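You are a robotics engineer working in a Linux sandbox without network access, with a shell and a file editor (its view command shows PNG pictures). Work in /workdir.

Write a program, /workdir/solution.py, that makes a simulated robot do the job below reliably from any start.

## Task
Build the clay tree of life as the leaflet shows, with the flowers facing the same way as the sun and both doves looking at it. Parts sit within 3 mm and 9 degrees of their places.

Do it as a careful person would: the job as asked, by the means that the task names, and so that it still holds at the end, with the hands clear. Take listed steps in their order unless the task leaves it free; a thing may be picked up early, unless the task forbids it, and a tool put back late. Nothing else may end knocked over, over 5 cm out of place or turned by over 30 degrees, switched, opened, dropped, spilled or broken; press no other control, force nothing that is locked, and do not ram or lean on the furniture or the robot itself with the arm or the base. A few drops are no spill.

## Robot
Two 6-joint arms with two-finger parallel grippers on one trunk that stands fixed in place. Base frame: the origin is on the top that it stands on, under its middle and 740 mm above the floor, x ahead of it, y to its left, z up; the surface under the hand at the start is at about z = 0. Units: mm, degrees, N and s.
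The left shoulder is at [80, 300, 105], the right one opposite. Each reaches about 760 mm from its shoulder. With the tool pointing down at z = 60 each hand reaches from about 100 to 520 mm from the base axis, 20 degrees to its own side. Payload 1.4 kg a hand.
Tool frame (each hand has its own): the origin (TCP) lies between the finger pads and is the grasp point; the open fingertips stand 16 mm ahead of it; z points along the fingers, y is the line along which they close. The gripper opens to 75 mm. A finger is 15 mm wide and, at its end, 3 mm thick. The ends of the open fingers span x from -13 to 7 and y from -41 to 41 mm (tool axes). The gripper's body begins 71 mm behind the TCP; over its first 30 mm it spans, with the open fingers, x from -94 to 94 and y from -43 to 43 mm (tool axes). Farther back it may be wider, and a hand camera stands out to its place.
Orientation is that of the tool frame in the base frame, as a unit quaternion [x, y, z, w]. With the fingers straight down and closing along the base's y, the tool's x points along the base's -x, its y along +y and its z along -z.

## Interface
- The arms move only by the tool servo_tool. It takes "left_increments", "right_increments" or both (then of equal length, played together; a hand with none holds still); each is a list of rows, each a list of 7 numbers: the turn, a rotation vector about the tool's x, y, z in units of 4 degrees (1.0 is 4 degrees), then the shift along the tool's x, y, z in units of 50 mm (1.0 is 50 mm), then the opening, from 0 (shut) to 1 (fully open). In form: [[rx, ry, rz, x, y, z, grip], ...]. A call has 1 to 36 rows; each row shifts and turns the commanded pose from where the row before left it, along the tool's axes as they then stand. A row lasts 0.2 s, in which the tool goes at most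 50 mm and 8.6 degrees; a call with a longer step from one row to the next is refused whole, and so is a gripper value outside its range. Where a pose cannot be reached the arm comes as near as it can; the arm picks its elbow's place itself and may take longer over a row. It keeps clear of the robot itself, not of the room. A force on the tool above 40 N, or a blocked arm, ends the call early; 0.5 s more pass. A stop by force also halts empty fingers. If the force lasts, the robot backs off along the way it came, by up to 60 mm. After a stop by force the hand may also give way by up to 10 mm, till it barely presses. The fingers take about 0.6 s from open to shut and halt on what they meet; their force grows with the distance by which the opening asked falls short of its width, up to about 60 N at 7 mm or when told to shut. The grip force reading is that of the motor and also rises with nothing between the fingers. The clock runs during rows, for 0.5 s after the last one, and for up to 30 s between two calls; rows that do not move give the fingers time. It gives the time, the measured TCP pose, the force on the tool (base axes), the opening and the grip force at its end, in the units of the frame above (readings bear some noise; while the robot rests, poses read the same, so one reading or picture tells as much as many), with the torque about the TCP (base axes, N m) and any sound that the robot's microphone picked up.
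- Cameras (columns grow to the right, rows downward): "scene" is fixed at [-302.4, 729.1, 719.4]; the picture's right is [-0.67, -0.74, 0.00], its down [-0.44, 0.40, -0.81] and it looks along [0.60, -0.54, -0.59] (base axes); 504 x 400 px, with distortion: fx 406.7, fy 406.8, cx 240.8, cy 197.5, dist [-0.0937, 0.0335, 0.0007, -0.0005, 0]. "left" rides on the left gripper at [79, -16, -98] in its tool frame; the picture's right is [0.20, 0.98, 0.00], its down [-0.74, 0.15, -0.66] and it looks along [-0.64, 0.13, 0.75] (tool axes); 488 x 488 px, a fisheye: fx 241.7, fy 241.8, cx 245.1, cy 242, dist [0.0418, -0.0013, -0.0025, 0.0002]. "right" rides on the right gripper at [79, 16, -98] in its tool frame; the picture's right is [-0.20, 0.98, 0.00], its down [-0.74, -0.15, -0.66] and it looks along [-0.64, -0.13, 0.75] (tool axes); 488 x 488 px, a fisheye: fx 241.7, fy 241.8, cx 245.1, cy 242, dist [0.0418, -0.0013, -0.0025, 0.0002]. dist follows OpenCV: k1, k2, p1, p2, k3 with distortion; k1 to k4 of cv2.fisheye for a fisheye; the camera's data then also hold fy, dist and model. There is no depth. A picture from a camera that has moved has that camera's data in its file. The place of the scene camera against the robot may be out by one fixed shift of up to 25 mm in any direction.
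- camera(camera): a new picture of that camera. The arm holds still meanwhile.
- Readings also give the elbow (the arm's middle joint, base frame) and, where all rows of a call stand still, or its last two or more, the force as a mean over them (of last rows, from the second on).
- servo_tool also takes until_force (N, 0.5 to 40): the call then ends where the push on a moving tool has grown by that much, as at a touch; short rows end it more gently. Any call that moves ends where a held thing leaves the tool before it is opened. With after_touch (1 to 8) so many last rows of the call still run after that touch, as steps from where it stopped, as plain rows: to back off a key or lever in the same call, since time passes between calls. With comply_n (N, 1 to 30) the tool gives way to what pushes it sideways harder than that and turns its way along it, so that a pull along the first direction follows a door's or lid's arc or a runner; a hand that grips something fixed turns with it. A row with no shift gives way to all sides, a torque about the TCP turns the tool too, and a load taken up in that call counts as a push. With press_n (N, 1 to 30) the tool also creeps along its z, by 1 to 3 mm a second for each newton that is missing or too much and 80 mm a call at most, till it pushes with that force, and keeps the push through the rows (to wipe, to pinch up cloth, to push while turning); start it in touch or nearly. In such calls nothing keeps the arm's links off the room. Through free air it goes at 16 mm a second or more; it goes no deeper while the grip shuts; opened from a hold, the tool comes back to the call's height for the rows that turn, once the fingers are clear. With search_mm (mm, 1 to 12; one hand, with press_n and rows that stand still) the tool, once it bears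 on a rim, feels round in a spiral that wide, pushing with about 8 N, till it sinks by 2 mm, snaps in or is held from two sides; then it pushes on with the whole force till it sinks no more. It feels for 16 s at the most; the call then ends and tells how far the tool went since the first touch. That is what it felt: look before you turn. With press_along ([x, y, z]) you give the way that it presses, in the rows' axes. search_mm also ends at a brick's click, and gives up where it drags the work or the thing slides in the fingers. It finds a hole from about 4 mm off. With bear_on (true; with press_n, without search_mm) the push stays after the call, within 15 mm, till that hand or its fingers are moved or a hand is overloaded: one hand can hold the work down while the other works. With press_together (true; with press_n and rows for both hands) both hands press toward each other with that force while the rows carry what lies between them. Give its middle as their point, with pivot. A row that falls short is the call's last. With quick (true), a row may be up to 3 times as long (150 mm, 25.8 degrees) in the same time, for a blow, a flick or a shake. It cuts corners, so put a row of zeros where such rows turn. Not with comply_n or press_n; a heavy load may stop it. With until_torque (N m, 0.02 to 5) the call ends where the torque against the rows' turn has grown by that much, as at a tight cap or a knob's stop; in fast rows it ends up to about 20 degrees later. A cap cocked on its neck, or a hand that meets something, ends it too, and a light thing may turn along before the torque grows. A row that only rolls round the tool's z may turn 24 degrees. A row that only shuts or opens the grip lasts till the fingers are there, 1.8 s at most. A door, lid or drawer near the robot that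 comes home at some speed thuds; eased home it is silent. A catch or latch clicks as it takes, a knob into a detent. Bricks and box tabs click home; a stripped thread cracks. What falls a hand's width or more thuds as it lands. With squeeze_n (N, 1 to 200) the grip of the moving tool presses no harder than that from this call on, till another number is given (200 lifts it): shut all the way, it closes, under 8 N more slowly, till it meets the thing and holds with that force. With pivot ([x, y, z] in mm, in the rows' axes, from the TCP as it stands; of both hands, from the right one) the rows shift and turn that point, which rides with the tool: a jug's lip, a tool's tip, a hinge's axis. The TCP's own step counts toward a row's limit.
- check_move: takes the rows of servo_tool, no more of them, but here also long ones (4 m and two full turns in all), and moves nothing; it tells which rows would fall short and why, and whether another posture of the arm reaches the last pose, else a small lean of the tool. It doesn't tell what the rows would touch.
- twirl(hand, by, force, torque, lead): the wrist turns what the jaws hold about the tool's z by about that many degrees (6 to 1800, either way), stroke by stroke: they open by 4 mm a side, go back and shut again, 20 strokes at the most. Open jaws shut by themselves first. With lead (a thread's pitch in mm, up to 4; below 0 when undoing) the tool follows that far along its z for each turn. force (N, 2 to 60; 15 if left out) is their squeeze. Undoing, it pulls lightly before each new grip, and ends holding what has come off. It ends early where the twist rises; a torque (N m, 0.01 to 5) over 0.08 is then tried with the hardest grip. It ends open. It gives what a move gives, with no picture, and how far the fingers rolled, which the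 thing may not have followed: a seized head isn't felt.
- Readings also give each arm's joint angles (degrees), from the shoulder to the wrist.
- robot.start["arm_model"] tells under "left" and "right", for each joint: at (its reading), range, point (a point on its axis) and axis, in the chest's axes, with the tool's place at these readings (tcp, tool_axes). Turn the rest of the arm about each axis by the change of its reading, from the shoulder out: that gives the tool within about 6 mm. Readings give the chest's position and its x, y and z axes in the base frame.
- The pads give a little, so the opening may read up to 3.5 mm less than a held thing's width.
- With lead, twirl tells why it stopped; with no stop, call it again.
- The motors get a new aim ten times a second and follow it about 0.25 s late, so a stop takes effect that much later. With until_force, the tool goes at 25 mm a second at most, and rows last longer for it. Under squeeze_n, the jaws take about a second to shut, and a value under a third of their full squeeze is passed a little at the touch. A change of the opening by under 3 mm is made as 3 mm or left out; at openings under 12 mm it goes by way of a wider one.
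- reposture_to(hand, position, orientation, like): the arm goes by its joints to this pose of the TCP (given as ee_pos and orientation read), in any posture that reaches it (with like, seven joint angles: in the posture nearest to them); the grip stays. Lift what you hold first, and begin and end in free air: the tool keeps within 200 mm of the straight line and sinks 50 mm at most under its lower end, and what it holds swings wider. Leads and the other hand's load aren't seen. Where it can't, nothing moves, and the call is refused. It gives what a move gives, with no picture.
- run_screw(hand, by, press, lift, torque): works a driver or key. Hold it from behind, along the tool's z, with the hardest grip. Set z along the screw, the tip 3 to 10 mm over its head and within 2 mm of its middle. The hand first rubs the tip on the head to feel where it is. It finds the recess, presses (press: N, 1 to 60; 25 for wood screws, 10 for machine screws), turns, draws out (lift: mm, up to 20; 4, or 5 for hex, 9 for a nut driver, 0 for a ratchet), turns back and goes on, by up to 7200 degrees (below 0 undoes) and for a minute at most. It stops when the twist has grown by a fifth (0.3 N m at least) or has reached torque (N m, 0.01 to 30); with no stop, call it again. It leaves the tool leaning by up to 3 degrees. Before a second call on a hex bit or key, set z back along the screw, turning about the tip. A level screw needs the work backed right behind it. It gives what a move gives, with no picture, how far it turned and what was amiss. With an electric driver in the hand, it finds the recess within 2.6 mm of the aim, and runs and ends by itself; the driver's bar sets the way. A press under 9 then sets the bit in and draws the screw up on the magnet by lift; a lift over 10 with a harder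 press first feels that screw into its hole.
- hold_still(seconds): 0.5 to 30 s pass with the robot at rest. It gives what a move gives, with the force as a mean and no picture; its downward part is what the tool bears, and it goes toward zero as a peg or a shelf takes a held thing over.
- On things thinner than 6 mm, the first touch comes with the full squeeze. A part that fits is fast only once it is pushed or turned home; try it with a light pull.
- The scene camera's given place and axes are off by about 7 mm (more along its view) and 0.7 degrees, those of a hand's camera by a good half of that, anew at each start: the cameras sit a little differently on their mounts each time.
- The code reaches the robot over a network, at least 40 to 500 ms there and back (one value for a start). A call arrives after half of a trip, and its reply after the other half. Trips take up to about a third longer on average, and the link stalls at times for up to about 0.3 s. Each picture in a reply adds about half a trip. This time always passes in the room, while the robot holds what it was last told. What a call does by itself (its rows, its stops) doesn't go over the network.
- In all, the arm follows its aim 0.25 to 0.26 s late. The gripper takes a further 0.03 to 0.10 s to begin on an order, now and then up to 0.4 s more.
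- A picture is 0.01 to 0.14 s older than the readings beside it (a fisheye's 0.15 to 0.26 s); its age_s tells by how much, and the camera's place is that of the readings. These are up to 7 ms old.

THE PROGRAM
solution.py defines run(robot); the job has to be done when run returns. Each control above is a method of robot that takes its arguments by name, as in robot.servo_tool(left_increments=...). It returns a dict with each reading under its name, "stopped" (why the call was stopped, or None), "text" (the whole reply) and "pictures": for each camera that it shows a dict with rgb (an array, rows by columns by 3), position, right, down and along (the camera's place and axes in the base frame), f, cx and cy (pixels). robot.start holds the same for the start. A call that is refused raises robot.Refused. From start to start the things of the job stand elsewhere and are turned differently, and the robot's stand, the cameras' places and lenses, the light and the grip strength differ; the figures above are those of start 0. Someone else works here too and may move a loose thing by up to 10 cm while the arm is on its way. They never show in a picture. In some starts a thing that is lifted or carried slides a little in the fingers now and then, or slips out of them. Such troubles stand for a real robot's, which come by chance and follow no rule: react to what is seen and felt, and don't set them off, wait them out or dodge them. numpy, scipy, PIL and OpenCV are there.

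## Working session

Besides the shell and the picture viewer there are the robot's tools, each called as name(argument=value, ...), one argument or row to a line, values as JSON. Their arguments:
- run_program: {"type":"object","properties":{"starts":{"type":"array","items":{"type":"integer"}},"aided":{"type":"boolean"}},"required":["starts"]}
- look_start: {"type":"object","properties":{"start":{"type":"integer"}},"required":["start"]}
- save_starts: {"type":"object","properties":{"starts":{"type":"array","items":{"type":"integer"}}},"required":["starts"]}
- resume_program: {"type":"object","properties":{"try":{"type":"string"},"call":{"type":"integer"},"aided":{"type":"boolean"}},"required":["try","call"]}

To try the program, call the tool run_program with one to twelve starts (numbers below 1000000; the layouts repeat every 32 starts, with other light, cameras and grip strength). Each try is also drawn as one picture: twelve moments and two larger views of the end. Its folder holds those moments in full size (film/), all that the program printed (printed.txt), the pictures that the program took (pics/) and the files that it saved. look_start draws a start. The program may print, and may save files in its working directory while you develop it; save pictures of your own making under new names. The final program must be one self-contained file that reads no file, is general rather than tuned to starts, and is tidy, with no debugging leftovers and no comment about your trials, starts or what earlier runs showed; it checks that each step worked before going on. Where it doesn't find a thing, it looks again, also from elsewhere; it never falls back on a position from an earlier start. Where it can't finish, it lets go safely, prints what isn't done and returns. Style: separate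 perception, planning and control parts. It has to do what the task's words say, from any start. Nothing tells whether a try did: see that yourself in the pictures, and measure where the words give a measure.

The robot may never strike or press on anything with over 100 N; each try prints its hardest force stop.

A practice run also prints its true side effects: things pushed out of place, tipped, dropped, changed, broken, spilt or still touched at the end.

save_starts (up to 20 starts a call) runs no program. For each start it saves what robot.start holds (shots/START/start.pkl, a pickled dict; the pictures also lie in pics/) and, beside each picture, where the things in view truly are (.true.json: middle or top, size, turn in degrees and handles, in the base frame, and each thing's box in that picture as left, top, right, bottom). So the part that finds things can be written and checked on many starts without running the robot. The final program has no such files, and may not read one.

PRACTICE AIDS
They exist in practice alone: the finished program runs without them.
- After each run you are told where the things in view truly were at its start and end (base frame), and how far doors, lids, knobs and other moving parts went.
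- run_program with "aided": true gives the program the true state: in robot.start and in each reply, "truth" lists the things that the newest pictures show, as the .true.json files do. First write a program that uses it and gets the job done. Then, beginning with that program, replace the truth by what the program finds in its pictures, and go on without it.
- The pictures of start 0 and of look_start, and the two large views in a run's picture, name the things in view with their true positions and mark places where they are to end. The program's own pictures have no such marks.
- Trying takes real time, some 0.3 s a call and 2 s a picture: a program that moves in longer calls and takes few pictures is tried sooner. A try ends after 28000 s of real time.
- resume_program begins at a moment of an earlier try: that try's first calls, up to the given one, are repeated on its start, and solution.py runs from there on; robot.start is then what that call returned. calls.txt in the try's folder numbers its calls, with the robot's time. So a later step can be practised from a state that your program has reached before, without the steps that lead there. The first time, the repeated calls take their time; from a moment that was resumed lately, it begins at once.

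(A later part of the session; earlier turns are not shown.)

```bash
cd /workdir; awk '$1>=244 && $1<=372' runs/022_start22/log.txt | sed -e 's/ F [^ ]* w [^ ]*//' | cut -c1-250
```

```text
244 look 60 r grbo1:84/92 pifl1:67/82  T[pifl1 7.0,-1.1,0.1 tilt 0/0.6 yaw -0.3] T[grbo1 7.0,-1.0,-1.1 tilt 0/0.1 yaw -0.2]
244 PLACED pink flower 1 [-0.3  0.1  0.3] [-0.3  0.3  0.1] holder [-0.2  0.1 -0.2] 
244 FILL candle [  0.  123.2  33.3] time 503.8
244 PLAN candle 1 right [ 0  0 56] yaw 60 pitch 40 spin 15 score -0.49
244 pick
246    r 39 371.8,-323.7,106.8 lag 2.9,2.3,-3.3 
247 look 61 r ca1:96/100 grbo1:67/80  T[ca1 4.7,-1.4,2.6 tilt 0/0.2 yaw -2.0] T[grbo1 7.1,-1.1,-1.1 tilt 0/0.1 yaw -0.2]
248    r 1 376.5,-321.4,84.0 lag -1.4,-0.3,-0.8 
249    r 1 373.6,-321.6,81.4 lag 1.5,-0.2,1.9 
250    r 1 375.9,-322.1,83.6 lag -0.9,0.3,-0.4 
251 look 62 r ca1:90/100 grbo1:77/80  T[ca1 4.7,-1.4,2.6 tilt 0/0.2 yaw -2.0] T[grbo1 7.2,-1.1,-1.0 tilt 0/0.1 yaw -0.2]
252    r 1 374.9,-321.0,62.4 lag 0.2,-0.7,0.9 
253    r 1 375.1,-321.8,63.1 lag -0.1,0.0,0.2 
254 look 63 r ca1:77/100 grbo1:73/81  T[ca1 4.7,-1.4,2.6 tilt 0/0.2 yaw -2.0] T[grbo1 7.2,-1.0,-1.1 tilt 0/0.1 yaw -0.2]
255    r 0 375.6,-321.9,63.4 lag -0.7,0.3,-0.3 
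256 look 64 r ca1:61/89 do2:69/83 yefl1:68/90 fo1:79/78 grbo1:70/79 do1:67/89 blfl1:80/86 ca2:93/100 yefl2:72/83  
257    r 1 376.0,-321.0,95.1 lag -0.7,-1.0,0.2 
258 look 65 r ca1:75/98 grbo1:77/81 inhand 34.5,-0.0,47.4 T[ca1 4.9,-2.2,2.9 tilt 0/0.4 yaw -1.9] T[grbo1 7.3,-1.1,-1.1 tilt 0/0.1 yaw -0.3]
258 plug
258 approach
260    r 46 207.4,203.7,165.5 lag 0.3,3.0,-0.5 tip 1.1,-1.4,25.8 lean -4.9,-4.4 yaw 15.1 
261 NOTE jolt [1 5] 0.54 candle 1 -3.2,-3.7,3.2,-3.9,3.6,0.3
261 look 66 r ca1:73/93 grbo1:92/88 tip -2.4,-6.7,28.9 lean -2.1,0.4 yaw 15.7 inhand 36.3,1.1,41.6 sd 2.6 T[ca1 8.4,1.1,-1.7 tilt 7/2.1 yaw -1.9] T[grbo1 7.2,-1.2,-1.1 tilt 0/0.1 yaw -0.2]
261 feel_rim
261 line_up
262    r lag -1.5,-0.9,-1.8 tip -1.9,3.0,9.7 lean -0.5,-0.0 yaw 15.0 
263    r lag -0.1,-0.1,1.8 tip -3.7,1.8,6.1 lean -0.1,0.2 yaw 14.9 
264    r lag -0.1,-0.3,1.4 tip -3.8,2.1,6.5 lean -0.2,0.0 yaw 15.0 
265    r lag -0.8,-1.7,-2.2 tip -3.6,3.9,10.1 lean 0.4,-0.4 yaw 15.1 
266 look 67 r ca1:71/90 grbo1:88/96 tip -5.0,2.3,10.6 lean 0.5,0.4 yaw 15.3 inhand 37.1,1.2,40.0 sd 1.5 T[ca1 9.2,2.1,-2.5 tilt 6/0.7 yaw -2.5] T[grbo1 7.1,-1.3,-1.0 tilt 0/0.1 yaw -0.2]
267    r lag 0.8,1.1,1.8 tip -5.2,0.4,6.2 lean 0.5,0.4 yaw 14.9 
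268    r lag 0.3,0.3,1.1 tip -4.4,1.8,6.9 lean 0.1,-0.2 yaw 14.9 
269 look 68 r ca1:80/90 grbo1:86/95 tip -4.0,0.9,6.7 lean 0.1,0.1 yaw 15.0 inhand 37.3,1.2,39.5 sd 1.3 T[ca1 9.6,2.7,-2.6 tilt 7/0.1 yaw -2.2] T[grbo1 7.1,-1.3,-1.1 tilt 0/0.1 yaw -0.2]
269 lower
270    r lag 0.1,-0.3,-1.3 tip -4.2,2.4,6.4 lean -0.0,-0.2 yaw 14.9 
271    r lag -0.2,-0.2,-1.2 tip -3.8,2.1,4.7 lean -0.1,-0.1 yaw 15.0 
272    r lag 0.5,-0.2,-2.1 tip -4.4,2.2,4.1 lean -0.1,-0.1 yaw 15.0 
273    r lag -0.6,-3.0,-3.4 tip -4.4,1.2,2.6 lean 0.0,0.5 yaw 14.9 
274 look 69 r ca1:82/89 grbo1:84/93 tip -3.3,0.8,4.4 lean 0.0,-0.2 yaw 15.0 inhand 37.1,1.2,39.2 sd 2.3 T[ca1 9.3,2.3,-2.4 tilt 7/0.2 yaw -2.3] T[grbo1 7.2,-1.5,-0.0 tilt 1/0.3 yaw -0.3]
274 NOTE touch tip -3.3,0.8,4.4 lean 0.0,-0.2 yaw 15.0 inhand 37.1,1.2,39.2 sd 2.3
274 touched tip 1.4,10.8,1.4 lean -0.3,-0.4 yaw 15.0 inhand 31.5,-0.2,48.1 sd 1.9
275    r lag -0.7,-1.8,-0.3 tip -3.4,3.7,7.2 lean -0.2,0.0 yaw 15.2 
275 dip
275 line_up
276    r lag 1.6,1.2,0.6 tip -0.8,0.1,4.7 lean -4.4,-4.7 yaw 14.9 
277    r lag -0.4,0.6,0.1 tip 1.9,0.8,5.4 lean -5.0,-4.8 yaw 14.8 
278 look 70 r absent ['foot 1'] ca1:57/85 grbo1:86/88 tip 1.5,0.6,4.6 lean -5.2,-5.0 yaw 14.7 inhand 31.5,-0.3,48.1 sd 1.8 T[ca1 5.1,-6.6,-0.5 tilt 13/7.5 yaw -2.2] T[grbo1 7.2,-1.3,-1.1 tilt 0/0.3 yaw -0.4]
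278 lower
279    r lag 0.7,0.7,-1.7 tip 1.0,0.9,4.3 lean -5.1,-5.1 yaw 14.8 
280    r lag -1.0,-0.1,-0.8 tip 2.5,1.6,0.9 lean -5.0,-5.1 yaw 14.9 
281    r lag -1.6,0.0,-1.6 tip 3.0,1.5,0.5 lean -5.0,-5.1 yaw 14.9 
282    r lag -2.4,-5.8,-4.0 tip 1.7,1.3,-4.2 lean -4.8,-4.4 yaw 15.3 
283    r lag -3.3,-7.8,-5.9 tip 1.0,2.2,-6.8 lean -5.1,-5.2 yaw 15.3 
284    r lag -3.5,-7.0,-6.8 tip 1.9,1.8,-7.9 lean -3.0,-2.7 yaw 15.6 
285    r lag -2.7,-4.4,-4.5 tip 2.1,1.0,-8.2 lean -0.7,0.1 yaw 15.5 
285 push_home
286    r lag -3.3,-8.4,-7.3 tip 1.4,1.5,-10.6 lean -0.4,-0.0 yaw 15.4 
287    r lag -3.6,-8.5,-7.8 tip 1.6,1.7,-12.4 lean -0.3,-0.2 yaw 15.4 
288    r lag -3.8,-8.4,-8.1 tip 1.9,1.7,-14.0 lean -0.4,-0.2 yaw 15.4 
289    r lag -4.1,-8.4,-9.1 tip 2.2,1.8,-14.5 lean -0.4,-0.4 yaw 15.4 
290    r lag -5.3,-12.0,-13.2 tip 2.2,1.7,-15.6 lean -0.4,-0.2 yaw 15.4 
291    r lag -5.3,-12.0,-14.3 tip 2.2,1.7,-15.7 lean -0.4,-0.2 yaw 15.4 
292    r lag -1.7,-2.8,-3.0 tip 1.7,2.4,-13.9 lean -0.4,-0.5 yaw 15.5 
293 look 71 r ca1:53/89 grbo1:83/88 tip 0.5,1.9,-10.4 lean -0.0,-2.0 yaw 15.8 inhand 31.7,-0.3,47.9 sd 1.8 T[ca1 5.3,-5.7,0.2 tilt 7/1.0 yaw -2.9] T[grbo1 7.3,-1.9,-0.1 tilt 2/1.3 yaw -0.0]
293 LEFT 5.2 origin 0.5,1.9,4.3
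294    r lag -2.1,-1.6,-2.2 tip 2.3,2.1,9.3 lean -0.1,-0.6 yaw 15.5 
294 feel_rim
294 line_up
295    r lag 0.4,-0.9,0.6 tip 3.9,-0.9,7.4 lean -0.1,-0.0 yaw 15.1 
296 look 72 r absent ['foot 1'] ca1:50/94 grbo1:87/92 tip 1.0,0.1,4.7 lean -0.6,1.2 yaw 15.7 inhand 31.8,-0.3,47.8 sd 1.7 T[ca1 5.2,-5.4,-0.6 tilt 5/1.3 yaw -2.2] T[grbo1 6.9,-1.4,-1.1 tilt 0/0.1 yaw -0.5]
297    r lag 0.8,1.2,2.7 tip 3.7,-4.1,5.2 lean -0.1,1.1 yaw 14.9 
298    r lag -0.5,0.8,1.2 tip 5.0,-2.7,6.8 lean -0.2,0.1 yaw 14.9 
299    r lag -0.2,-1.0,-2.3 tip 4.6,-0.4,10.4 lean -0.2,-0.3 yaw 15.0 
300    r lag -0.1,1.1,1.7 tip 4.3,-3.1,6.3 lean 0.0,0.2 yaw 15.0 
301 look 73 r absent ['foot 1'] ca1:57/94 grbo1:85/90 tip 3.7,-3.3,5.9 lean -0.2,0.0 yaw 14.9 inhand 31.7,-0.3,47.8 sd 1.7 T[ca1 5.2,-5.2,-0.8 tilt 6/0.2 yaw -2.4] T[grbo1 6.9,-1.4,-1.1 tilt 0/0.1 yaw -0.5]
302    r lag -0.9,-1.9,-2.4 tip 5.2,0.7,10.6 lean 0.0,-0.6 yaw 14.9 
303    r lag 0.0,0.5,0.6 tip 4.1,-2.3,7.5 lean 0.2,-0.0 yaw 14.9 
304 look 74 r absent ['foot 1'] ca1:49/88 grbo1:85/86 tip 3.9,-2.4,7.6 lean -0.0,-0.2 yaw 14.9 inhand 31.9,-0.3,47.7 sd 1.6 T[ca1 5.9,-4.9,-0.5 tilt 6/0.3 yaw -2.3] T[grbo1 6.8,-1.4,-1.0 tilt 0/0.1 yaw -0.5]
304 lower
305    r lag 0.3,1.1,-1.2 tip 4.0,-2.9,6.2 lean 0.0,0.0 yaw 14.9 
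306    r lag 0.4,-0.2,0.8 tip 3.9,-1.8,2.6 lean -0.0,0.2 yaw 15.0 
307    r lag 0.3,0.3,-0.1 tip 3.8,-2.3,2.0 lean 0.0,0.3 yaw 15.1 
308    r lag 0.5,-0.2,-0.7 tip 3.7,-1.8,1.1 lean 0.1,0.3 yaw 15.1 
309    r lag 0.5,-0.6,-0.8 tip 3.6,-1.3,-0.2 lean 0.0,0.1 yaw 15.1 
310    r lag 0.5,-0.9,-2.1 tip 3.7,-0.9,-0.4 lean -0.1,-0.0 yaw 15.0 
311    r lag -0.7,-3.9,-4.5 tip 3.6,-1.1,-0.7 lean 0.1,-0.1 yaw 15.2 
312 look 75 r ca1:51/86 grbo1:85/91 tip 4.5,-1.4,2.6 lean -0.0,-1.8 yaw 14.6 inhand 31.8,-0.4,47.8 sd 2.6 T[ca1 5.2,-5.8,0.2 tilt 6/0.7 yaw -2.5] T[grbo1 6.7,-2.0,0.0 tilt 1/1.2 yaw 0.0]
312 NOTE touch tip 4.5,-1.4,2.6 lean -0.0,-1.8 yaw 14.6 inhand 31.8,-0.4,47.8 sd 2.6
312 touched tip 7.4,5.0,0.7 lean -0.1,-1.8 yaw 14.6 inhand 28.3,-1.4,53.7 sd 2.0
313    r lag -0.3,-0.9,-0.2 tip 4.3,-0.9,7.1 lean 0.2,-0.2 yaw 14.9 
313 dip
313 line_up
314    r lag -1.5,1.2,2.3 tip 0.6,-0.9,2.7 lean 4.5,-3.9 yaw 15.1 
315    r lag 0.1,0.6,0.7 tip -1.7,0.6,4.7 lean 5.2,-4.7 yaw 15.1 
316 look 76 r ca1:58/92 grbo1:79/88 tip -1.0,0.9,1.6 lean 4.8,-3.7 yaw 14.5 inhand 28.5,-1.3,53.4 sd 2.0 T[ca1 3.6,-11.0,0.8 tilt 9/6.2 yaw -3.0] T[grbo1 6.7,-1.3,-0.9 tilt 0/0.1 yaw -0.5]
317    r lag 2.5,-0.1,0.5 tip -4.0,1.6,5.1 lean 5.1,-5.0 yaw 15.0 
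318    r lag -0.4,0.5,0.1 tip -1.3,1.1,5.6 lean 5.3,-5.2 yaw 14.8 
319 look 77 r ca1:70/98 grbo1:81/88 tip -1.8,1.0,5.3 lean 5.2,-5.3 yaw 14.7 inhand 28.7,-1.3,53.2 sd 1.9 T[ca1 3.1,-10.9,1.3 tilt 10/7.6 yaw -2.2] T[grbo1 6.5,-1.3,-0.8 tilt 0/0.1 yaw -0.5]
319 lower
320    r lag -0.1,-0.1,-2.7 tip -1.2,2.0,5.4 lean 4.9,-5.4 yaw 14.9 
321    r lag 0.6,-1.3,-0.9 tip -1.9,2.8,0.9 lean 4.9,-5.0 yaw 15.0 
322    r lag 0.7,-1.5,-1.8 tip -2.0,3.0,0.6 lean 4.9,-5.0 yaw 15.0 
323    r lag -1.6,-6.7,-5.8 tip -0.8,2.2,-1.5 lean 4.9,-4.5 yaw 14.9 
324    r lag -1.5,-7.9,-7.0 tip 0.8,1.8,-2.4 lean 5.0,-4.7 yaw 14.8 
325    r lag -1.8,-8.1,-7.5 tip 1.0,2.1,-2.7 lean 5.0,-4.8 yaw 14.9 
326    r lag -1.1,-9.6,-8.0 tip 1.9,2.2,-2.4 lean 5.1,-5.2 yaw 15.0 
327    r lag -0.3,-10.7,-8.0 tip 2.6,1.9,-2.1 lean 5.5,-5.5 yaw 15.2 
328    r lag 0.8,-11.4,-8.2 tip 3.2,1.0,-1.4 lean 5.5,-5.7 yaw 15.1 
329    r lag 1.0,-11.7,-7.5 tip 4.6,-0.5,-1.5 lean 5.6,-5.6 yaw 15.3 
330    r lag -0.5,-7.1,-6.1 tip 2.9,-1.9,-2.8 lean 2.5,-2.6 yaw 15.1 
331    r lag -2.6,-2.8,-4.4 tip 2.0,-1.0,-3.2 lean -0.5,0.3 yaw 14.9 
331 push_home
332    r lag -3.3,-6.5,-8.9 tip 1.6,-0.9,-3.8 lean -0.5,0.4 yaw 14.9 
333    r lag -3.4,-6.7,-9.3 tip 1.7,-0.7,-4.0 lean -0.4,0.4 yaw 14.9 
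334    r lag -4.5,-10.8,-13.4 tip 1.8,-0.2,-4.7 lean -0.5,0.5 yaw 14.9 
335    r lag -4.5,-10.9,-14.1 tip 1.8,-0.1,-4.7 lean -0.5,0.5 yaw 14.9 
336    r lag -5.6,-14.6,-17.6 tip 1.7,-0.2,-5.7 lean -0.5,0.6 yaw 14.9 
337    r lag -5.6,-14.8,-18.3 tip 1.7,0.0,-6.0 lean -0.5,0.6 yaw 14.9 
338    r lag -1.7,-2.7,-4.4 tip 2.3,2.1,-2.7 lean -0.8,-0.2 yaw 15.1 
339 look 78 r absent ['foot 1'] ca1:39/93 grbo1:81/89 tip 3.4,0.1,1.2 lean -1.5,-2.1 yaw 15.2 inhand 28.7,-1.3,53.3 sd 1.8 T[ca1 3.9,-10.6,1.3 tilt 5/1.3 yaw -2.3] T[grbo1 6.5,-1.2,0.2 tilt 2/1.4 yaw -0.1]
339 LEFT 16.6 origin 3.4,0.1,15.9
340    r lag -0.7,-2.4,-1.3 tip 0.7,2.7,8.2 lean -0.6,-0.1 yaw 15.4 
340 feel_rim
340 line_up
341    r lag -0.8,-0.3,2.1 tip -3.6,2.1,5.8 lean 0.1,0.1 yaw 15.0 
342    r lag 0.2,-0.2,0.7 tip -4.5,1.9,7.3 lean 0.1,0.1 yaw 15.0 
343 look 79 r ca1:53/90 grbo1:83/93 tip -3.4,3.2,3.1 lean 0.4,1.5 yaw 14.8 inhand 28.5,-1.4,53.4 sd 1.8 T[ca1 3.7,-10.5,2.1 tilt 3/1.4 yaw -2.0] T[grbo1 6.9,-1.4,-0.7 tilt 0/0.3 yaw -0.2]
344    r lag 0.7,2.3,1.1 tip -5.3,-0.9,7.0 lean 0.3,0.5 yaw 14.9 
345    r lag 0.1,0.5,-1.2 tip -4.4,1.4,9.2 lean 0.1,0.0 yaw 14.9 
346    r lag -0.2,0.3,-1.2 tip -4.2,1.6,9.3 lean 0.2,-0.0 yaw 15.1 
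347    r lag 1.5,-1.1,-0.4 tip -5.6,3.2,8.4 lean -0.1,-0.2 yaw 15.1 
348 look 80 r absent ['foot 1'] ca1:52/90 grbo1:83/92 tip -5.0,3.2,8.5 lean -0.2,-0.4 yaw 15.0 inhand 28.5,-1.4,53.4 sd 1.7 T[ca1 3.8,-10.2,1.6 tilt 4/0.8 yaw -2.2] T[grbo1 6.9,-1.4,-0.6 tilt 0/0.3 yaw -0.2]
348 lower
349    r lag -0.9,-0.9,-1.3 tip -3.0,2.9,6.4 lean -0.3,-0.2 yaw 14.8 
350    r lag -0.1,0.8,1.6 tip -4.6,1.0,1.9 lean 0.4,0.1 yaw 15.1 
351    r lag -0.1,0.4,2.4 tip -4.5,1.3,-0.4 lean 0.4,0.1 yaw 15.1 
352    r lag -0.4,0.4,1.7 tip -4.3,1.5,-1.2 lean 0.4,-0.1 yaw 15.1 
353    r lag 0.2,-0.2,1.4 tip -4.7,2.2,-2.4 lean 0.3,-0.2 yaw 15.1 
354    r lag -0.3,-0.1,0.2 tip -4.2,2.2,-2.6 lean 0.3,-0.4 yaw 15.1 
355    r lag -0.2,-0.4,-1.0 tip -4.2,2.6,-2.9 lean 0.2,-0.4 yaw 15.0 
356    r lag 0.6,-0.8,-2.3 tip -5.0,3.0,-3.1 lean 0.2,-0.4 yaw 15.2 
357    r lag -1.7,-4.2,-4.8 tip -3.9,2.7,-2.9 lean 0.3,-0.2 yaw 15.2 
358 look 81 r absent ['foot 1'] ca1:59/91 grbo1:82/91 tip -6.4,2.0,0.1 lean -0.0,-2.0 yaw 15.5 inhand 29.2,-1.3,53.7 sd 2.8 T[ca1 3.8,-10.2,2.1 tilt 4/0.9 yaw -1.5] T[grbo1 6.5,-1.1,0.4 tilt 2/1.2 yaw -0.0]
358 NOTE touch tip -6.4,2.0,0.1 lean -0.0,-2.0 yaw 15.5 inhand 29.2,-1.3,53.7 sd 2.8
358 touched tip -6.4,2.1,0.0 lean -0.0,-2.0 yaw 15.5 inhand 29.2,-1.3,53.8 sd 2.3
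359    r lag 0.4,-1.6,0.7 tip -4.7,4.0,6.3 lean 0.3,-0.7 yaw 15.4 
359 dip
359 line_up
360    r lag 0.0,-0.3,-0.1 tip 1.4,-1.3,5.4 lean -4.7,5.0 yaw 14.9 
361 look 82 r absent ['candle 1'] grbo1:86/90 tip 2.4,-0.6,2.8 lean -4.2,6.4 yaw 14.9 inhand 29.2,-1.3,53.7 sd 2.3 T[ca1 3.2,-10.0,3.0 tilt 7/7.7 yaw -1.8] T[grbo1 6.9,-1.5,-0.4 tilt 0/0.3 yaw 0.1]
362    r lag -0.6,2.3,4.2 tip 2.0,-5.3,1.1 lean -4.9,6.4 yaw 15.1 
363    r lag 0.2,0.1,-0.6 tip 1.5,-1.5,6.1 lean -5.2,5.0 yaw 15.1 
364 look 83 r absent ['candle 1'] grbo1:85/89 tip 1.9,-2.2,5.5 lean -5.3,5.1 yaw 15.0 inhand 29.2,-1.3,53.8 sd 2.3 T[ca1 3.5,-9.5,2.2 tilt 7/7.4 yaw -1.9] T[grbo1 6.9,-1.6,-0.4 tilt 0/0.4 yaw 0.1]
364 lower
365    r lag -0.3,-1.0,-3.1 tip 2.0,0.5,5.8 lean -5.3,4.2 yaw 15.1 
366    r lag 0.5,-0.9,-1.3 tip 0.8,-0.1,1.3 lean -4.9,4.6 yaw 14.9 
367    r lag -1.3,-2.3,-2.6 tip -0.0,-4.1,-2.4 lean -4.4,5.6 yaw 15.0 
368    r lag -0.7,-1.8,-4.8 tip -2.2,-2.8,-4.1 lean -4.5,5.5 yaw 15.1 
369    r lag -0.8,-2.2,-5.9 tip -2.2,-2.3,-4.7 lean -4.5,5.4 yaw 15.1 
370    r lag -2.0,-2.4,-6.6 tip 0.1,-2.7,-4.8 lean -2.6,3.0 yaw 14.9 
371    r lag -0.7,-1.6,-5.3 tip -0.1,-2.3,-4.2 lean -0.3,0.5 yaw 15.0 
371 push_home
372    r lag -1.9,-5.0,-8.9 tip -0.3,-2.1,-4.6 lean -0.0,0.2 yaw 15.0 
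```

```bash
cd /workdir; for f in runs/022_*/log.txt; do grep -B12 -A3 -E "NOTE jolt \[" $f | grep -E "NOTE jolt \[|look|PLAN" | sed -e "s|^|${f:9:7} |" | cut -c1-260; done | head -80; grep -c "NOTE jolt \[" runs/022_*/log.txt | tr '\n' ' '
```

```text
start17 326 look 80 l fo1:70/72 be1:75/100  T[be1 -0.0,-0.2,0.1 tilt 0/0.2 yaw -0.0] T[fo1 3.4,0.4,-27.9 tilt 0/0.1 yaw 0.4]
start17 328 look 81 l fo1:61/70 be1:74/100  T[be1 -0.2,-0.3,0.1 tilt 0/0.3 yaw 0.0] T[fo1 3.3,0.3,-27.9 tilt 0/0.1 yaw 0.5]
start17 330 look 82 l be1:63/100 fo1:72/74  T[be1 -0.4,-0.3,0.1 tilt 0/0.3 yaw -0.0] T[fo1 3.2,0.3,-27.9 tilt 0/0.1 yaw 0.5]
start17 332 look 83 l le:82/83 cr1:87/92 be2:85/98 be1:81/99 fo1:77/73 tebo1:73/94 grbo1:75/78  
start17 334 look 84 l be1:83/98 fo1:64/72 inhand -10.6,-0.7,26.7 T[be1 0.1,-0.4,0.5 tilt 0/1.2 yaw -0.1] T[fo1 3.2,0.3,-27.9 tilt 0/0.1 yaw 0.5]
start17 337 NOTE jolt [0 3] 0.69 bead 1 1.2,-2.9,1.3,-2.5,-1.6,-1.1
start17 337 look 85 l be1:69/100 fo1:85/73 tip -3.3,1.0,14.1 lean 2.6,0.2 yaw -14.6 inhand -12.7,-0.3,24.3 sd 1.6 T[be1 2.8,0.3,-1.1 tilt 1/2.7 yaw -5.9] T[fo1 3.2,0.3,-27.9 tilt 0/0.1 yaw 0.5]
start17 419 NOTE jolt [0 1] 0.81 teal bough 1 -0.2,-0.1,0.5,-0.2,0.4,-0.0
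start17 419 look 101 l tebo1:79/93 fo1:76/75 tip 0.4,-0.5,-77.8 lean -0.0,0.5 yaw -0.3 inhand 9.7,-60.7,32.0 sd 0.6 T[tebo1 2.1,0.4,0.7 tilt 1/0.5 yaw 0.8] T[fo1 3.5,0.0,-8.9 tilt 0/0.2 yaw -21.4]
start18 71 NOTE jolt [1 2] 0.76 green bough 1 0.4,0.0,1.0,0.2,-0.8,0.0
start18 71 look 21 l grbo1:73/90 fo1:67/83 tip 0.4,0.1,-135.6 lean -0.9,-0.1 yaw 0.4 inhand 8.8,62.5,31.7 sd 0.5 T[grbo1 -5.4,1.6,-0.6 tilt 1/0.8 yaw 1.3] T[fo1 -5.4,1.6,-27.2 tilt 1/0.1 yaw 1.7]
start18 272 look 68 r grbo1:86/88 ca1:83/100  T[ca1 -8.1,1.0,1.9 tilt 0/0.2 yaw -7.7] T[grbo1 -5.3,1.1,-0.8 tilt 0/0.0 yaw 1.3]
start18 272 PLAN candle 2 right [ 0  0 56] yaw 75 pitch 25 spin 0 score -0.18
start18 275 look 69 r grbo1:66/82 ca2:89/100  T[ca2 1.3,5.5,2.5 tilt 0/0.1 yaw -10.0] T[grbo1 -5.2,1.1,-1.0 tilt 0/0.2 yaw 1.3]
start18 278 look 70 r grbo1:69/82 ca2:88/100  T[ca2 1.3,5.5,2.5 tilt 0/0.1 yaw -10.0] T[grbo1 -5.2,1.1,-1.0 tilt 0/0.2 yaw 1.3]
start18 281 NOTE jolt [0 0] 0.52 yellow flower 2 1.0,-0.4,0.0,-0.0,-0.0,0.5
start18 281 look 71 r ca2:85/100 grbo1:66/80  T[ca2 1.3,5.5,2.5 tilt 0/0.1 yaw -10.0] T[grbo1 -5.3,1.1,-1.0 tilt 0/0.2 yaw 1.2]
start18 283 look 72 r blfl1:61/91 do2:76/91 fo1:86/81 grbo1:70/80 ca2:61/98 yefl1:76/90 pifl1:73/87 yefl2:49/85  
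start18 361 NOTE jolt [0 2] 0.89 bead 1 0.5,-1.7,0.7,-1.5,-0.4,0.0
start18 361 look 88 l be1:72/98 fo1:77/70 tip -0.0,0.6,-109.5 lean 0.5,-0.4 yaw -15.0 inhand -10.5,-0.6,25.6 sd 1.3 T[be1 -5.8,1.5,-0.4 tilt 1/0.7 yaw -4.0] T[fo1 -5.7,2.1,-8.9 tilt 1/0.1 yaw -18.9]
start18 423 look 102 r yefl2:58/89 tebo1:66/66  T[yefl2 1.3,2.9,0.6 tilt 0/0.1 yaw 3.3] T[tebo1 -5.3,1.2,0.9 tilt 0/0.1 yaw 1.4]
start18 425 look 103 r yefl2:61/91 tebo1:56/60  T[yefl2 1.4,2.9,0.6 tilt 0/0.2 yaw 2.8] T[tebo1 -5.3,1.3,0.9 tilt 0/0.1 yaw 1.4]
start18 427 look 104 r yefl2:47/93  T[yefl2 1.5,2.9,0.5 tilt 0/0.3 yaw 2.6] T[tebo1 -5.3,1.3,1.0 tilt 0/0.1 yaw 1.5]
start18 429 look 105 r do1:71/95 blfl2:68/86 blfl1:66/80 fo1:89/75 yefl2:83/76 do2:76/81 grbo1:72/75  
start18 431 look 106 r yefl2:79/82 tebo1:61/78 inhand 9.9,-0.1,23.6 T[yefl2 2.2,3.0,0.3 tilt 0/1.6 yaw 1.7] T[tebo1 -5.3,1.4,1.0 tilt 0/0.1 yaw 1.5]
start18 434 NOTE jolt [-1 -8] 0.66 yellow flower 2 0.1,1.1,-4.8,3.9,-0.1,-0.5
start18 434 look 107 r yefl2:73/81 tebo1:92/95 tip 0.8,3.3,19.8 lean -4.9,-8.6 yaw -0.7 inhand 11.1,-0.2,28.3 sd 2.0 T[yefl2 -5.9,1.1,-0.4 tilt 8/10.0 yaw 2.1] T[tebo1 -5.2,1.5,1.0 tilt 0/0.1 yaw 1.4]
start18 619 NOTE jolt [ 1 -2] 0.68 bead 2 -0.1,0.2,-0.3,-0.2,-0.7,-0.1
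start18 619 look 150 l be2:87/98 fo1:71/80 tip 0.4,-0.3,-51.9 lean -1.0,0.0 yaw 0.0 inhand 5.0,0.3,27.5 sd 1.1 T[be2 -6.4,1.2,0.0 tilt 0/1.0 yaw -1.8] T[fo1 -5.1,1.0,-8.9 tilt 0/0.2 yaw -18.8]
start18 704 look 171 r do1:74/90  T[do1 -33.0,290.1,74.2 tilt 0/0.3 yaw 0.6] T[cr1 -4.8,1.1,-0.2 tilt 0/0.3 yaw 1.2]
start18 706 look 172 r do1:84/85  T[do1 -33.0,290.2,74.2 tilt 0/0.3 yaw 0.6] T[cr1 -4.8,1.1,-0.2 tilt 0/0.3 yaw 1.2]
start18 708 look 173 r do1:67/80  T[do1 -33.0,290.2,74.2 tilt 0/0.3 yaw 0.6] T[cr1 -4.8,1.1,-0.2 tilt 0/0.3 yaw 1.2]
start18 710 look 174 r do1:62/70  
start18 712 look 175 r do1:69/78 inhand 7.1,0.0,22.1 T[do1 -34.0,291.8,42.6 tilt 0/1.4 yaw 0.7] T[cr1 -4.8,1.1,-0.2 tilt 0/0.3 yaw 1.2]
start18 715 NOTE jolt [-1 -6] 0.53 dove 1 0.1,0.1,-3.1,-1.6,-0.1,-0.0
start18 715 look 176 r absent ['bead 2'] do1:55/65 cr1:77/91 tip -0.2,-1.3,20.3 lean 5.1,5.5 yaw 0.8 inhand 8.3,0.2,25.2 sd 1.9 T[do1 -1.6,110.3,-34.3 tilt 0/7.5 yaw 0.4] T[cr1 -4.7,1.2,-0.2 tilt 0/0.2 yaw 1.2]
start19 783 look 179 l cr1:77/95 fo1:82/76  T[cr1 3.8,4.5,-0.2 tilt 0/0.4 yaw 1.3] T[fo1 5.4,5.2,-9.0 tilt 0/0.2 yaw 3.2]
start19 783 PLAN dove 2 right [ 0 -1 19] yaw 90 pitch 50 spin 0 score -1.86
start19 788 look 180 r do2:70/85  T[do2 11.8,8.9,0.1 tilt 0/0.3 yaw 1.1] T[cr1 4.1,4.6,-0.1 tilt 0/0.5 yaw 1.3]
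start19 790 NOTE jolt [0 0] 0.93 dove 2 0.5,1.6,-0.4,-0.3,-0.0,1.3
start19 790 look 181 r do2:61/86  T[do2 11.4,7.8,0.5 tilt 0/0.5 yaw -0.3] T[cr1 4.1,4.7,-0.2 tilt 0/0.5 yaw 1.3]
start19 792 look 182 r do2:64/85  T[do2 11.6,8.0,0.4 tilt 0/0.5 yaw -0.2] T[cr1 4.1,4.7,-0.1 tilt 0/0.5 yaw 1.3]
start20 31 look 13 l grbo1:73/93 fo1:75/84  T[grbo1 -0.2,0.2,-0.7 tilt 0/0.3 yaw 0.1] T[fo1 9.9,225.4,-59.2 tilt 0/0.2 yaw 0.0]
start20 33 look 14 l grbo1:74/93 tebo1:67/85 fo1:79/84  
start20 35 look 15 l grbo1:78/93 fo1:76/85 inhand 10.0,-62.4,32.5 T[grbo1 0.4,0.7,0.2 tilt 0/0.1 yaw -0.1] T[fo1 9.9,225.4,-59.2 tilt 0/0.2 yaw 0.0]
start20 38 NOTE jolt [ 4 -6] 0.64 green bough 1 0.4,-1.1,-5.4,-0.4,-0.7,1.1
start20 38 look 16 l grbo1:81/92 fo1:72/89 tip -0.9,-0.0,10.0 lean -0.5,-0.3 yaw 1.0 inhand 11.3,-62.0,37.8 sd 0.8 T[grbo1 -0.6,0.4,-1.2 tilt 1/0.3 yaw 0.0] T[fo1 -1.1,0.4,117.9 tilt 1/0.3 yaw 1.0]
start20 73 NOTE jolt [-1  1] 0.75 green bough 1 -0.3,-0.2,0.8,0.1,0.6,0.1
start20 73 look 21 l grbo1:80/91 fo1:72/83 tip -0.1,-0.1,-135.7 lean 0.5,0.1 yaw -0.6 inhand 10.9,-62.3,37.2 sd 0.5 T[grbo1 -0.1,0.5,-0.4 tilt 0/0.7 yaw 0.1] T[fo1 -0.1,0.5,-27.1 tilt 0/0.3 yaw -0.5]
start20 238 look 59 r grbo1:89/92 pifl1:60/83  T[pifl1 0.1,1.3,-0.2 tilt 0/1.4 yaw -0.2] T[grbo1 0.1,0.8,-1.4 tilt 0/0.2 yaw 0.0]
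start20 238 PLAN candle 2 right [ 0  0 56] yaw 75 pitch 40 spin 0 score -0.50
start20 240 look 60 r grbo1:69/79 ca2:90/100  T[ca2 -0.4,0.5,2.4 tilt 0/0.1 yaw 5.0] T[grbo1 0.0,0.8,-1.4 tilt 0/0.2 yaw -0.0]
start20 242 look 61 r ca2:92/100 grbo1:68/78  T[ca2 -0.3,0.5,2.4 tilt 0/0.1 yaw 5.0] T[grbo1 0.1,0.8,-1.4 tilt 0/0.2 yaw -0.1]
start20 245 NOTE jolt [0 0] 0.73 blue flower 1 -0.3,0.0,-0.3,-0.7,0.2,-1.7
start20 245 look 62 r ca2:92/100 grbo1:73/80  T[ca2 -0.3,0.5,2.4 tilt 0/0.1 yaw 5.0] T[grbo1 0.1,0.7,-1.4 tilt 0/0.2 yaw -0.1]
start20 247 look 63 r blfl1:46/92 do2:72/83 fo1:81/86 yefl1:66/90 ca2:42/98 grbo1:70/80 pifl1:75/84  
start22 80 NOTE jolt [-1  1] 0.78 green bough 1 -0.3,-0.1,0.8,0.0,0.6,0.1
start22 80 look 22 l grbo1:77/90 fo1:68/83 tip -0.0,0.1,-135.6 lean 0.5,0.0 yaw -0.3 inhand 10.4,-62.5,31.5 sd 0.5 T[grbo1 7.0,-0.9,-0.3 tilt 0/0.8 yaw -0.3] T[fo1 7.1,-0.9,-26.9 tilt 0/0.3 yaw -0.6]
start22 83 look 23 l fo1:70/84 grbo1:79/92  T[grbo1 7.1,-0.6,-1.2 tilt 0/0.4 yaw -0.3] T[fo1 7.1,-0.6,-27.9 tilt 0/0.2 yaw -1.1]
start22 83 PLAN apple 1 right [ 0  0 19] yaw 15 pitch 20 spin 0 score -1.00
start22 87 NOTE jolt [-1  1] 0.78 foot 1 -3.5,1.8,0.0,-0.0,0.0,-0.2
start22 87 look 24 r ap1:93/95  T[ap1 5.7,-0.9,0.2 tilt 0/0.1 yaw -0.3] T[grbo1 7.0,-0.5,-1.2 tilt 0/0.4 yaw -0.3]
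start22 251 look 62 r ca1:90/100 grbo1:77/80  T[ca1 4.7,-1.4,2.6 tilt 0/0.2 yaw -2.0] T[grbo1 7.2,-1.1,-1.0 tilt 0/0.1 yaw -0.2]
start22 254 look 63 r ca1:77/100 grbo1:73/81  T[ca1 4.7,-1.4,2.6 tilt 0/0.2 yaw -2.0] T[grbo1 7.2,-1.0,-1.1 tilt 0/0.1 yaw -0.2]
start22 256 look 64 r ca1:61/89 do2:69/83 yefl1:68/90 fo1:79/78 grbo1:70/79 do1:67/89 blfl1:80/86 ca2:93/100 yefl2:72/83  
start22 258 look 65 r ca1:75/98 grbo1:77/81 inhand 34.5,-0.0,47.4 T[ca1 4.9,-2.2,2.9 tilt 0/0.4 yaw -1.9] T[grbo1 7.3,-1.1,-1.1 tilt 0/0.1 yaw -0.3]
start22 261 NOTE jolt [1 5] 0.54 candle 1 -3.2,-3.7,3.2,-3.9,3.6,0.3
start22 261 look 66 r ca1:73/93 grbo1:92/88 tip -2.4,-6.7,28.9 lean -2.1,0.4 yaw 15.7 inhand 36.3,1.1,41.6 sd 2.6 T[ca1 8.4,1.1,-1.7 tilt 7/2.1 yaw -1.9] T[grbo1 7.2,-1.2,-1.1 tilt 0/0.1 yaw -0.2]
start23 30 look 14 l grbo1:78/91 fo1:83/85  T[grbo1 3.6,0.3,-0.7 tilt 0/0.2 yaw 0.2] T[fo1 2.7,223.2,-59.3 tilt 0/0.2 yaw 2.9]
start23 32 look 15 l grbo1:76/94 fo1:82/83  T[grbo1 3.7,0.4,-0.7 tilt 0/0.2 yaw 0.3] T[fo1 2.8,223.3,-59.3 tilt 0/0.2 yaw 2.9]
start23 34 look 16 l grbo1:76/92 tebo1:74/86 fo1:81/84  
start23 36 look 17 l grbo1:78/93 fo1:82/85 inhand 10.0,-62.1,32.5 T[grbo1 3.8,0.2,-0.3 tilt 1/0.3 yaw 0.3] T[fo1 2.8,223.3,-59.3 tilt 0/0.2 yaw 2.9]
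start23 39 NOTE jolt [ 4 -8] 0.56 green bough 1 0.2,-1.4,-6.7,-0.4,-0.3,1.6
start23 39 look 18 l grbo1:82/92 fo1:69/88 tip 0.0,-1.3,10.7 lean -0.1,0.2 yaw 1.5 inhand 11.6,-61.9,39.1 sd 0.8 T[grbo1 3.6,0.4,-0.9 tilt 0/0.3 yaw 0.4] T[fo1 3.9,-0.5,118.8 tilt 0/0.2 yaw 1.9]
start23 123 PLAN apple 1 right [ 0  0 19] yaw 45 pitch 10 spin 90 score -1.04
start23 125 look 34 r ap1:86/98 grbo1:69/83  T[ap1 3.3,0.3,0.1 tilt 0/0.1 yaw -0.8] T[grbo1 3.7,0.2,-1.2 tilt 0/0.0 yaw -0.2]
start23 127 look 35 r ap1:96/98 grbo1:70/89  T[ap1 3.3,0.4,0.2 tilt 0/0.0 yaw -0.8] T[grbo1 3.6,0.2,-1.2 tilt 0/0.0 yaw -0.2]
start23 130 look 36 r ap1:95/96 grbo1:75/94  T[ap1 3.3,0.4,0.2 tilt 0/0.1 yaw -0.8] T[grbo1 3.5,0.2,-1.2 tilt 0/0.0 yaw -0.2]
start23 132 NOTE jolt [0 0] 0.81 pink flower 1 1.3,-0.9,0.0,0.1,0.0,-4.8
start23 132 look 37 r ri:74/71 yefl2:68/97 blfl1:54/85 yefl1:61/94 ap1:95/92 do2:84/83 fo1:86/82 pifl2:66/82 grbo1:84/95 ca1:67/100 ap2:84/85 pifl1:59/81  
runs/022_start16/log.txt:0 runs/022_start17/log.txt:2 runs/022_start18/log.txt:6 runs/022_start19/log.txt:1 runs/022_start20/log.txt:3 runs/022_start21/log.txt:0 runs/022_start22/log.txt:3 runs/022_start23/log.txt:2 runs/022_start24/log.txt:2 runs/022_start25/log.txt:1 runs/022_start26/log.txt:0 runs/022_start27/log.txt:4 
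```

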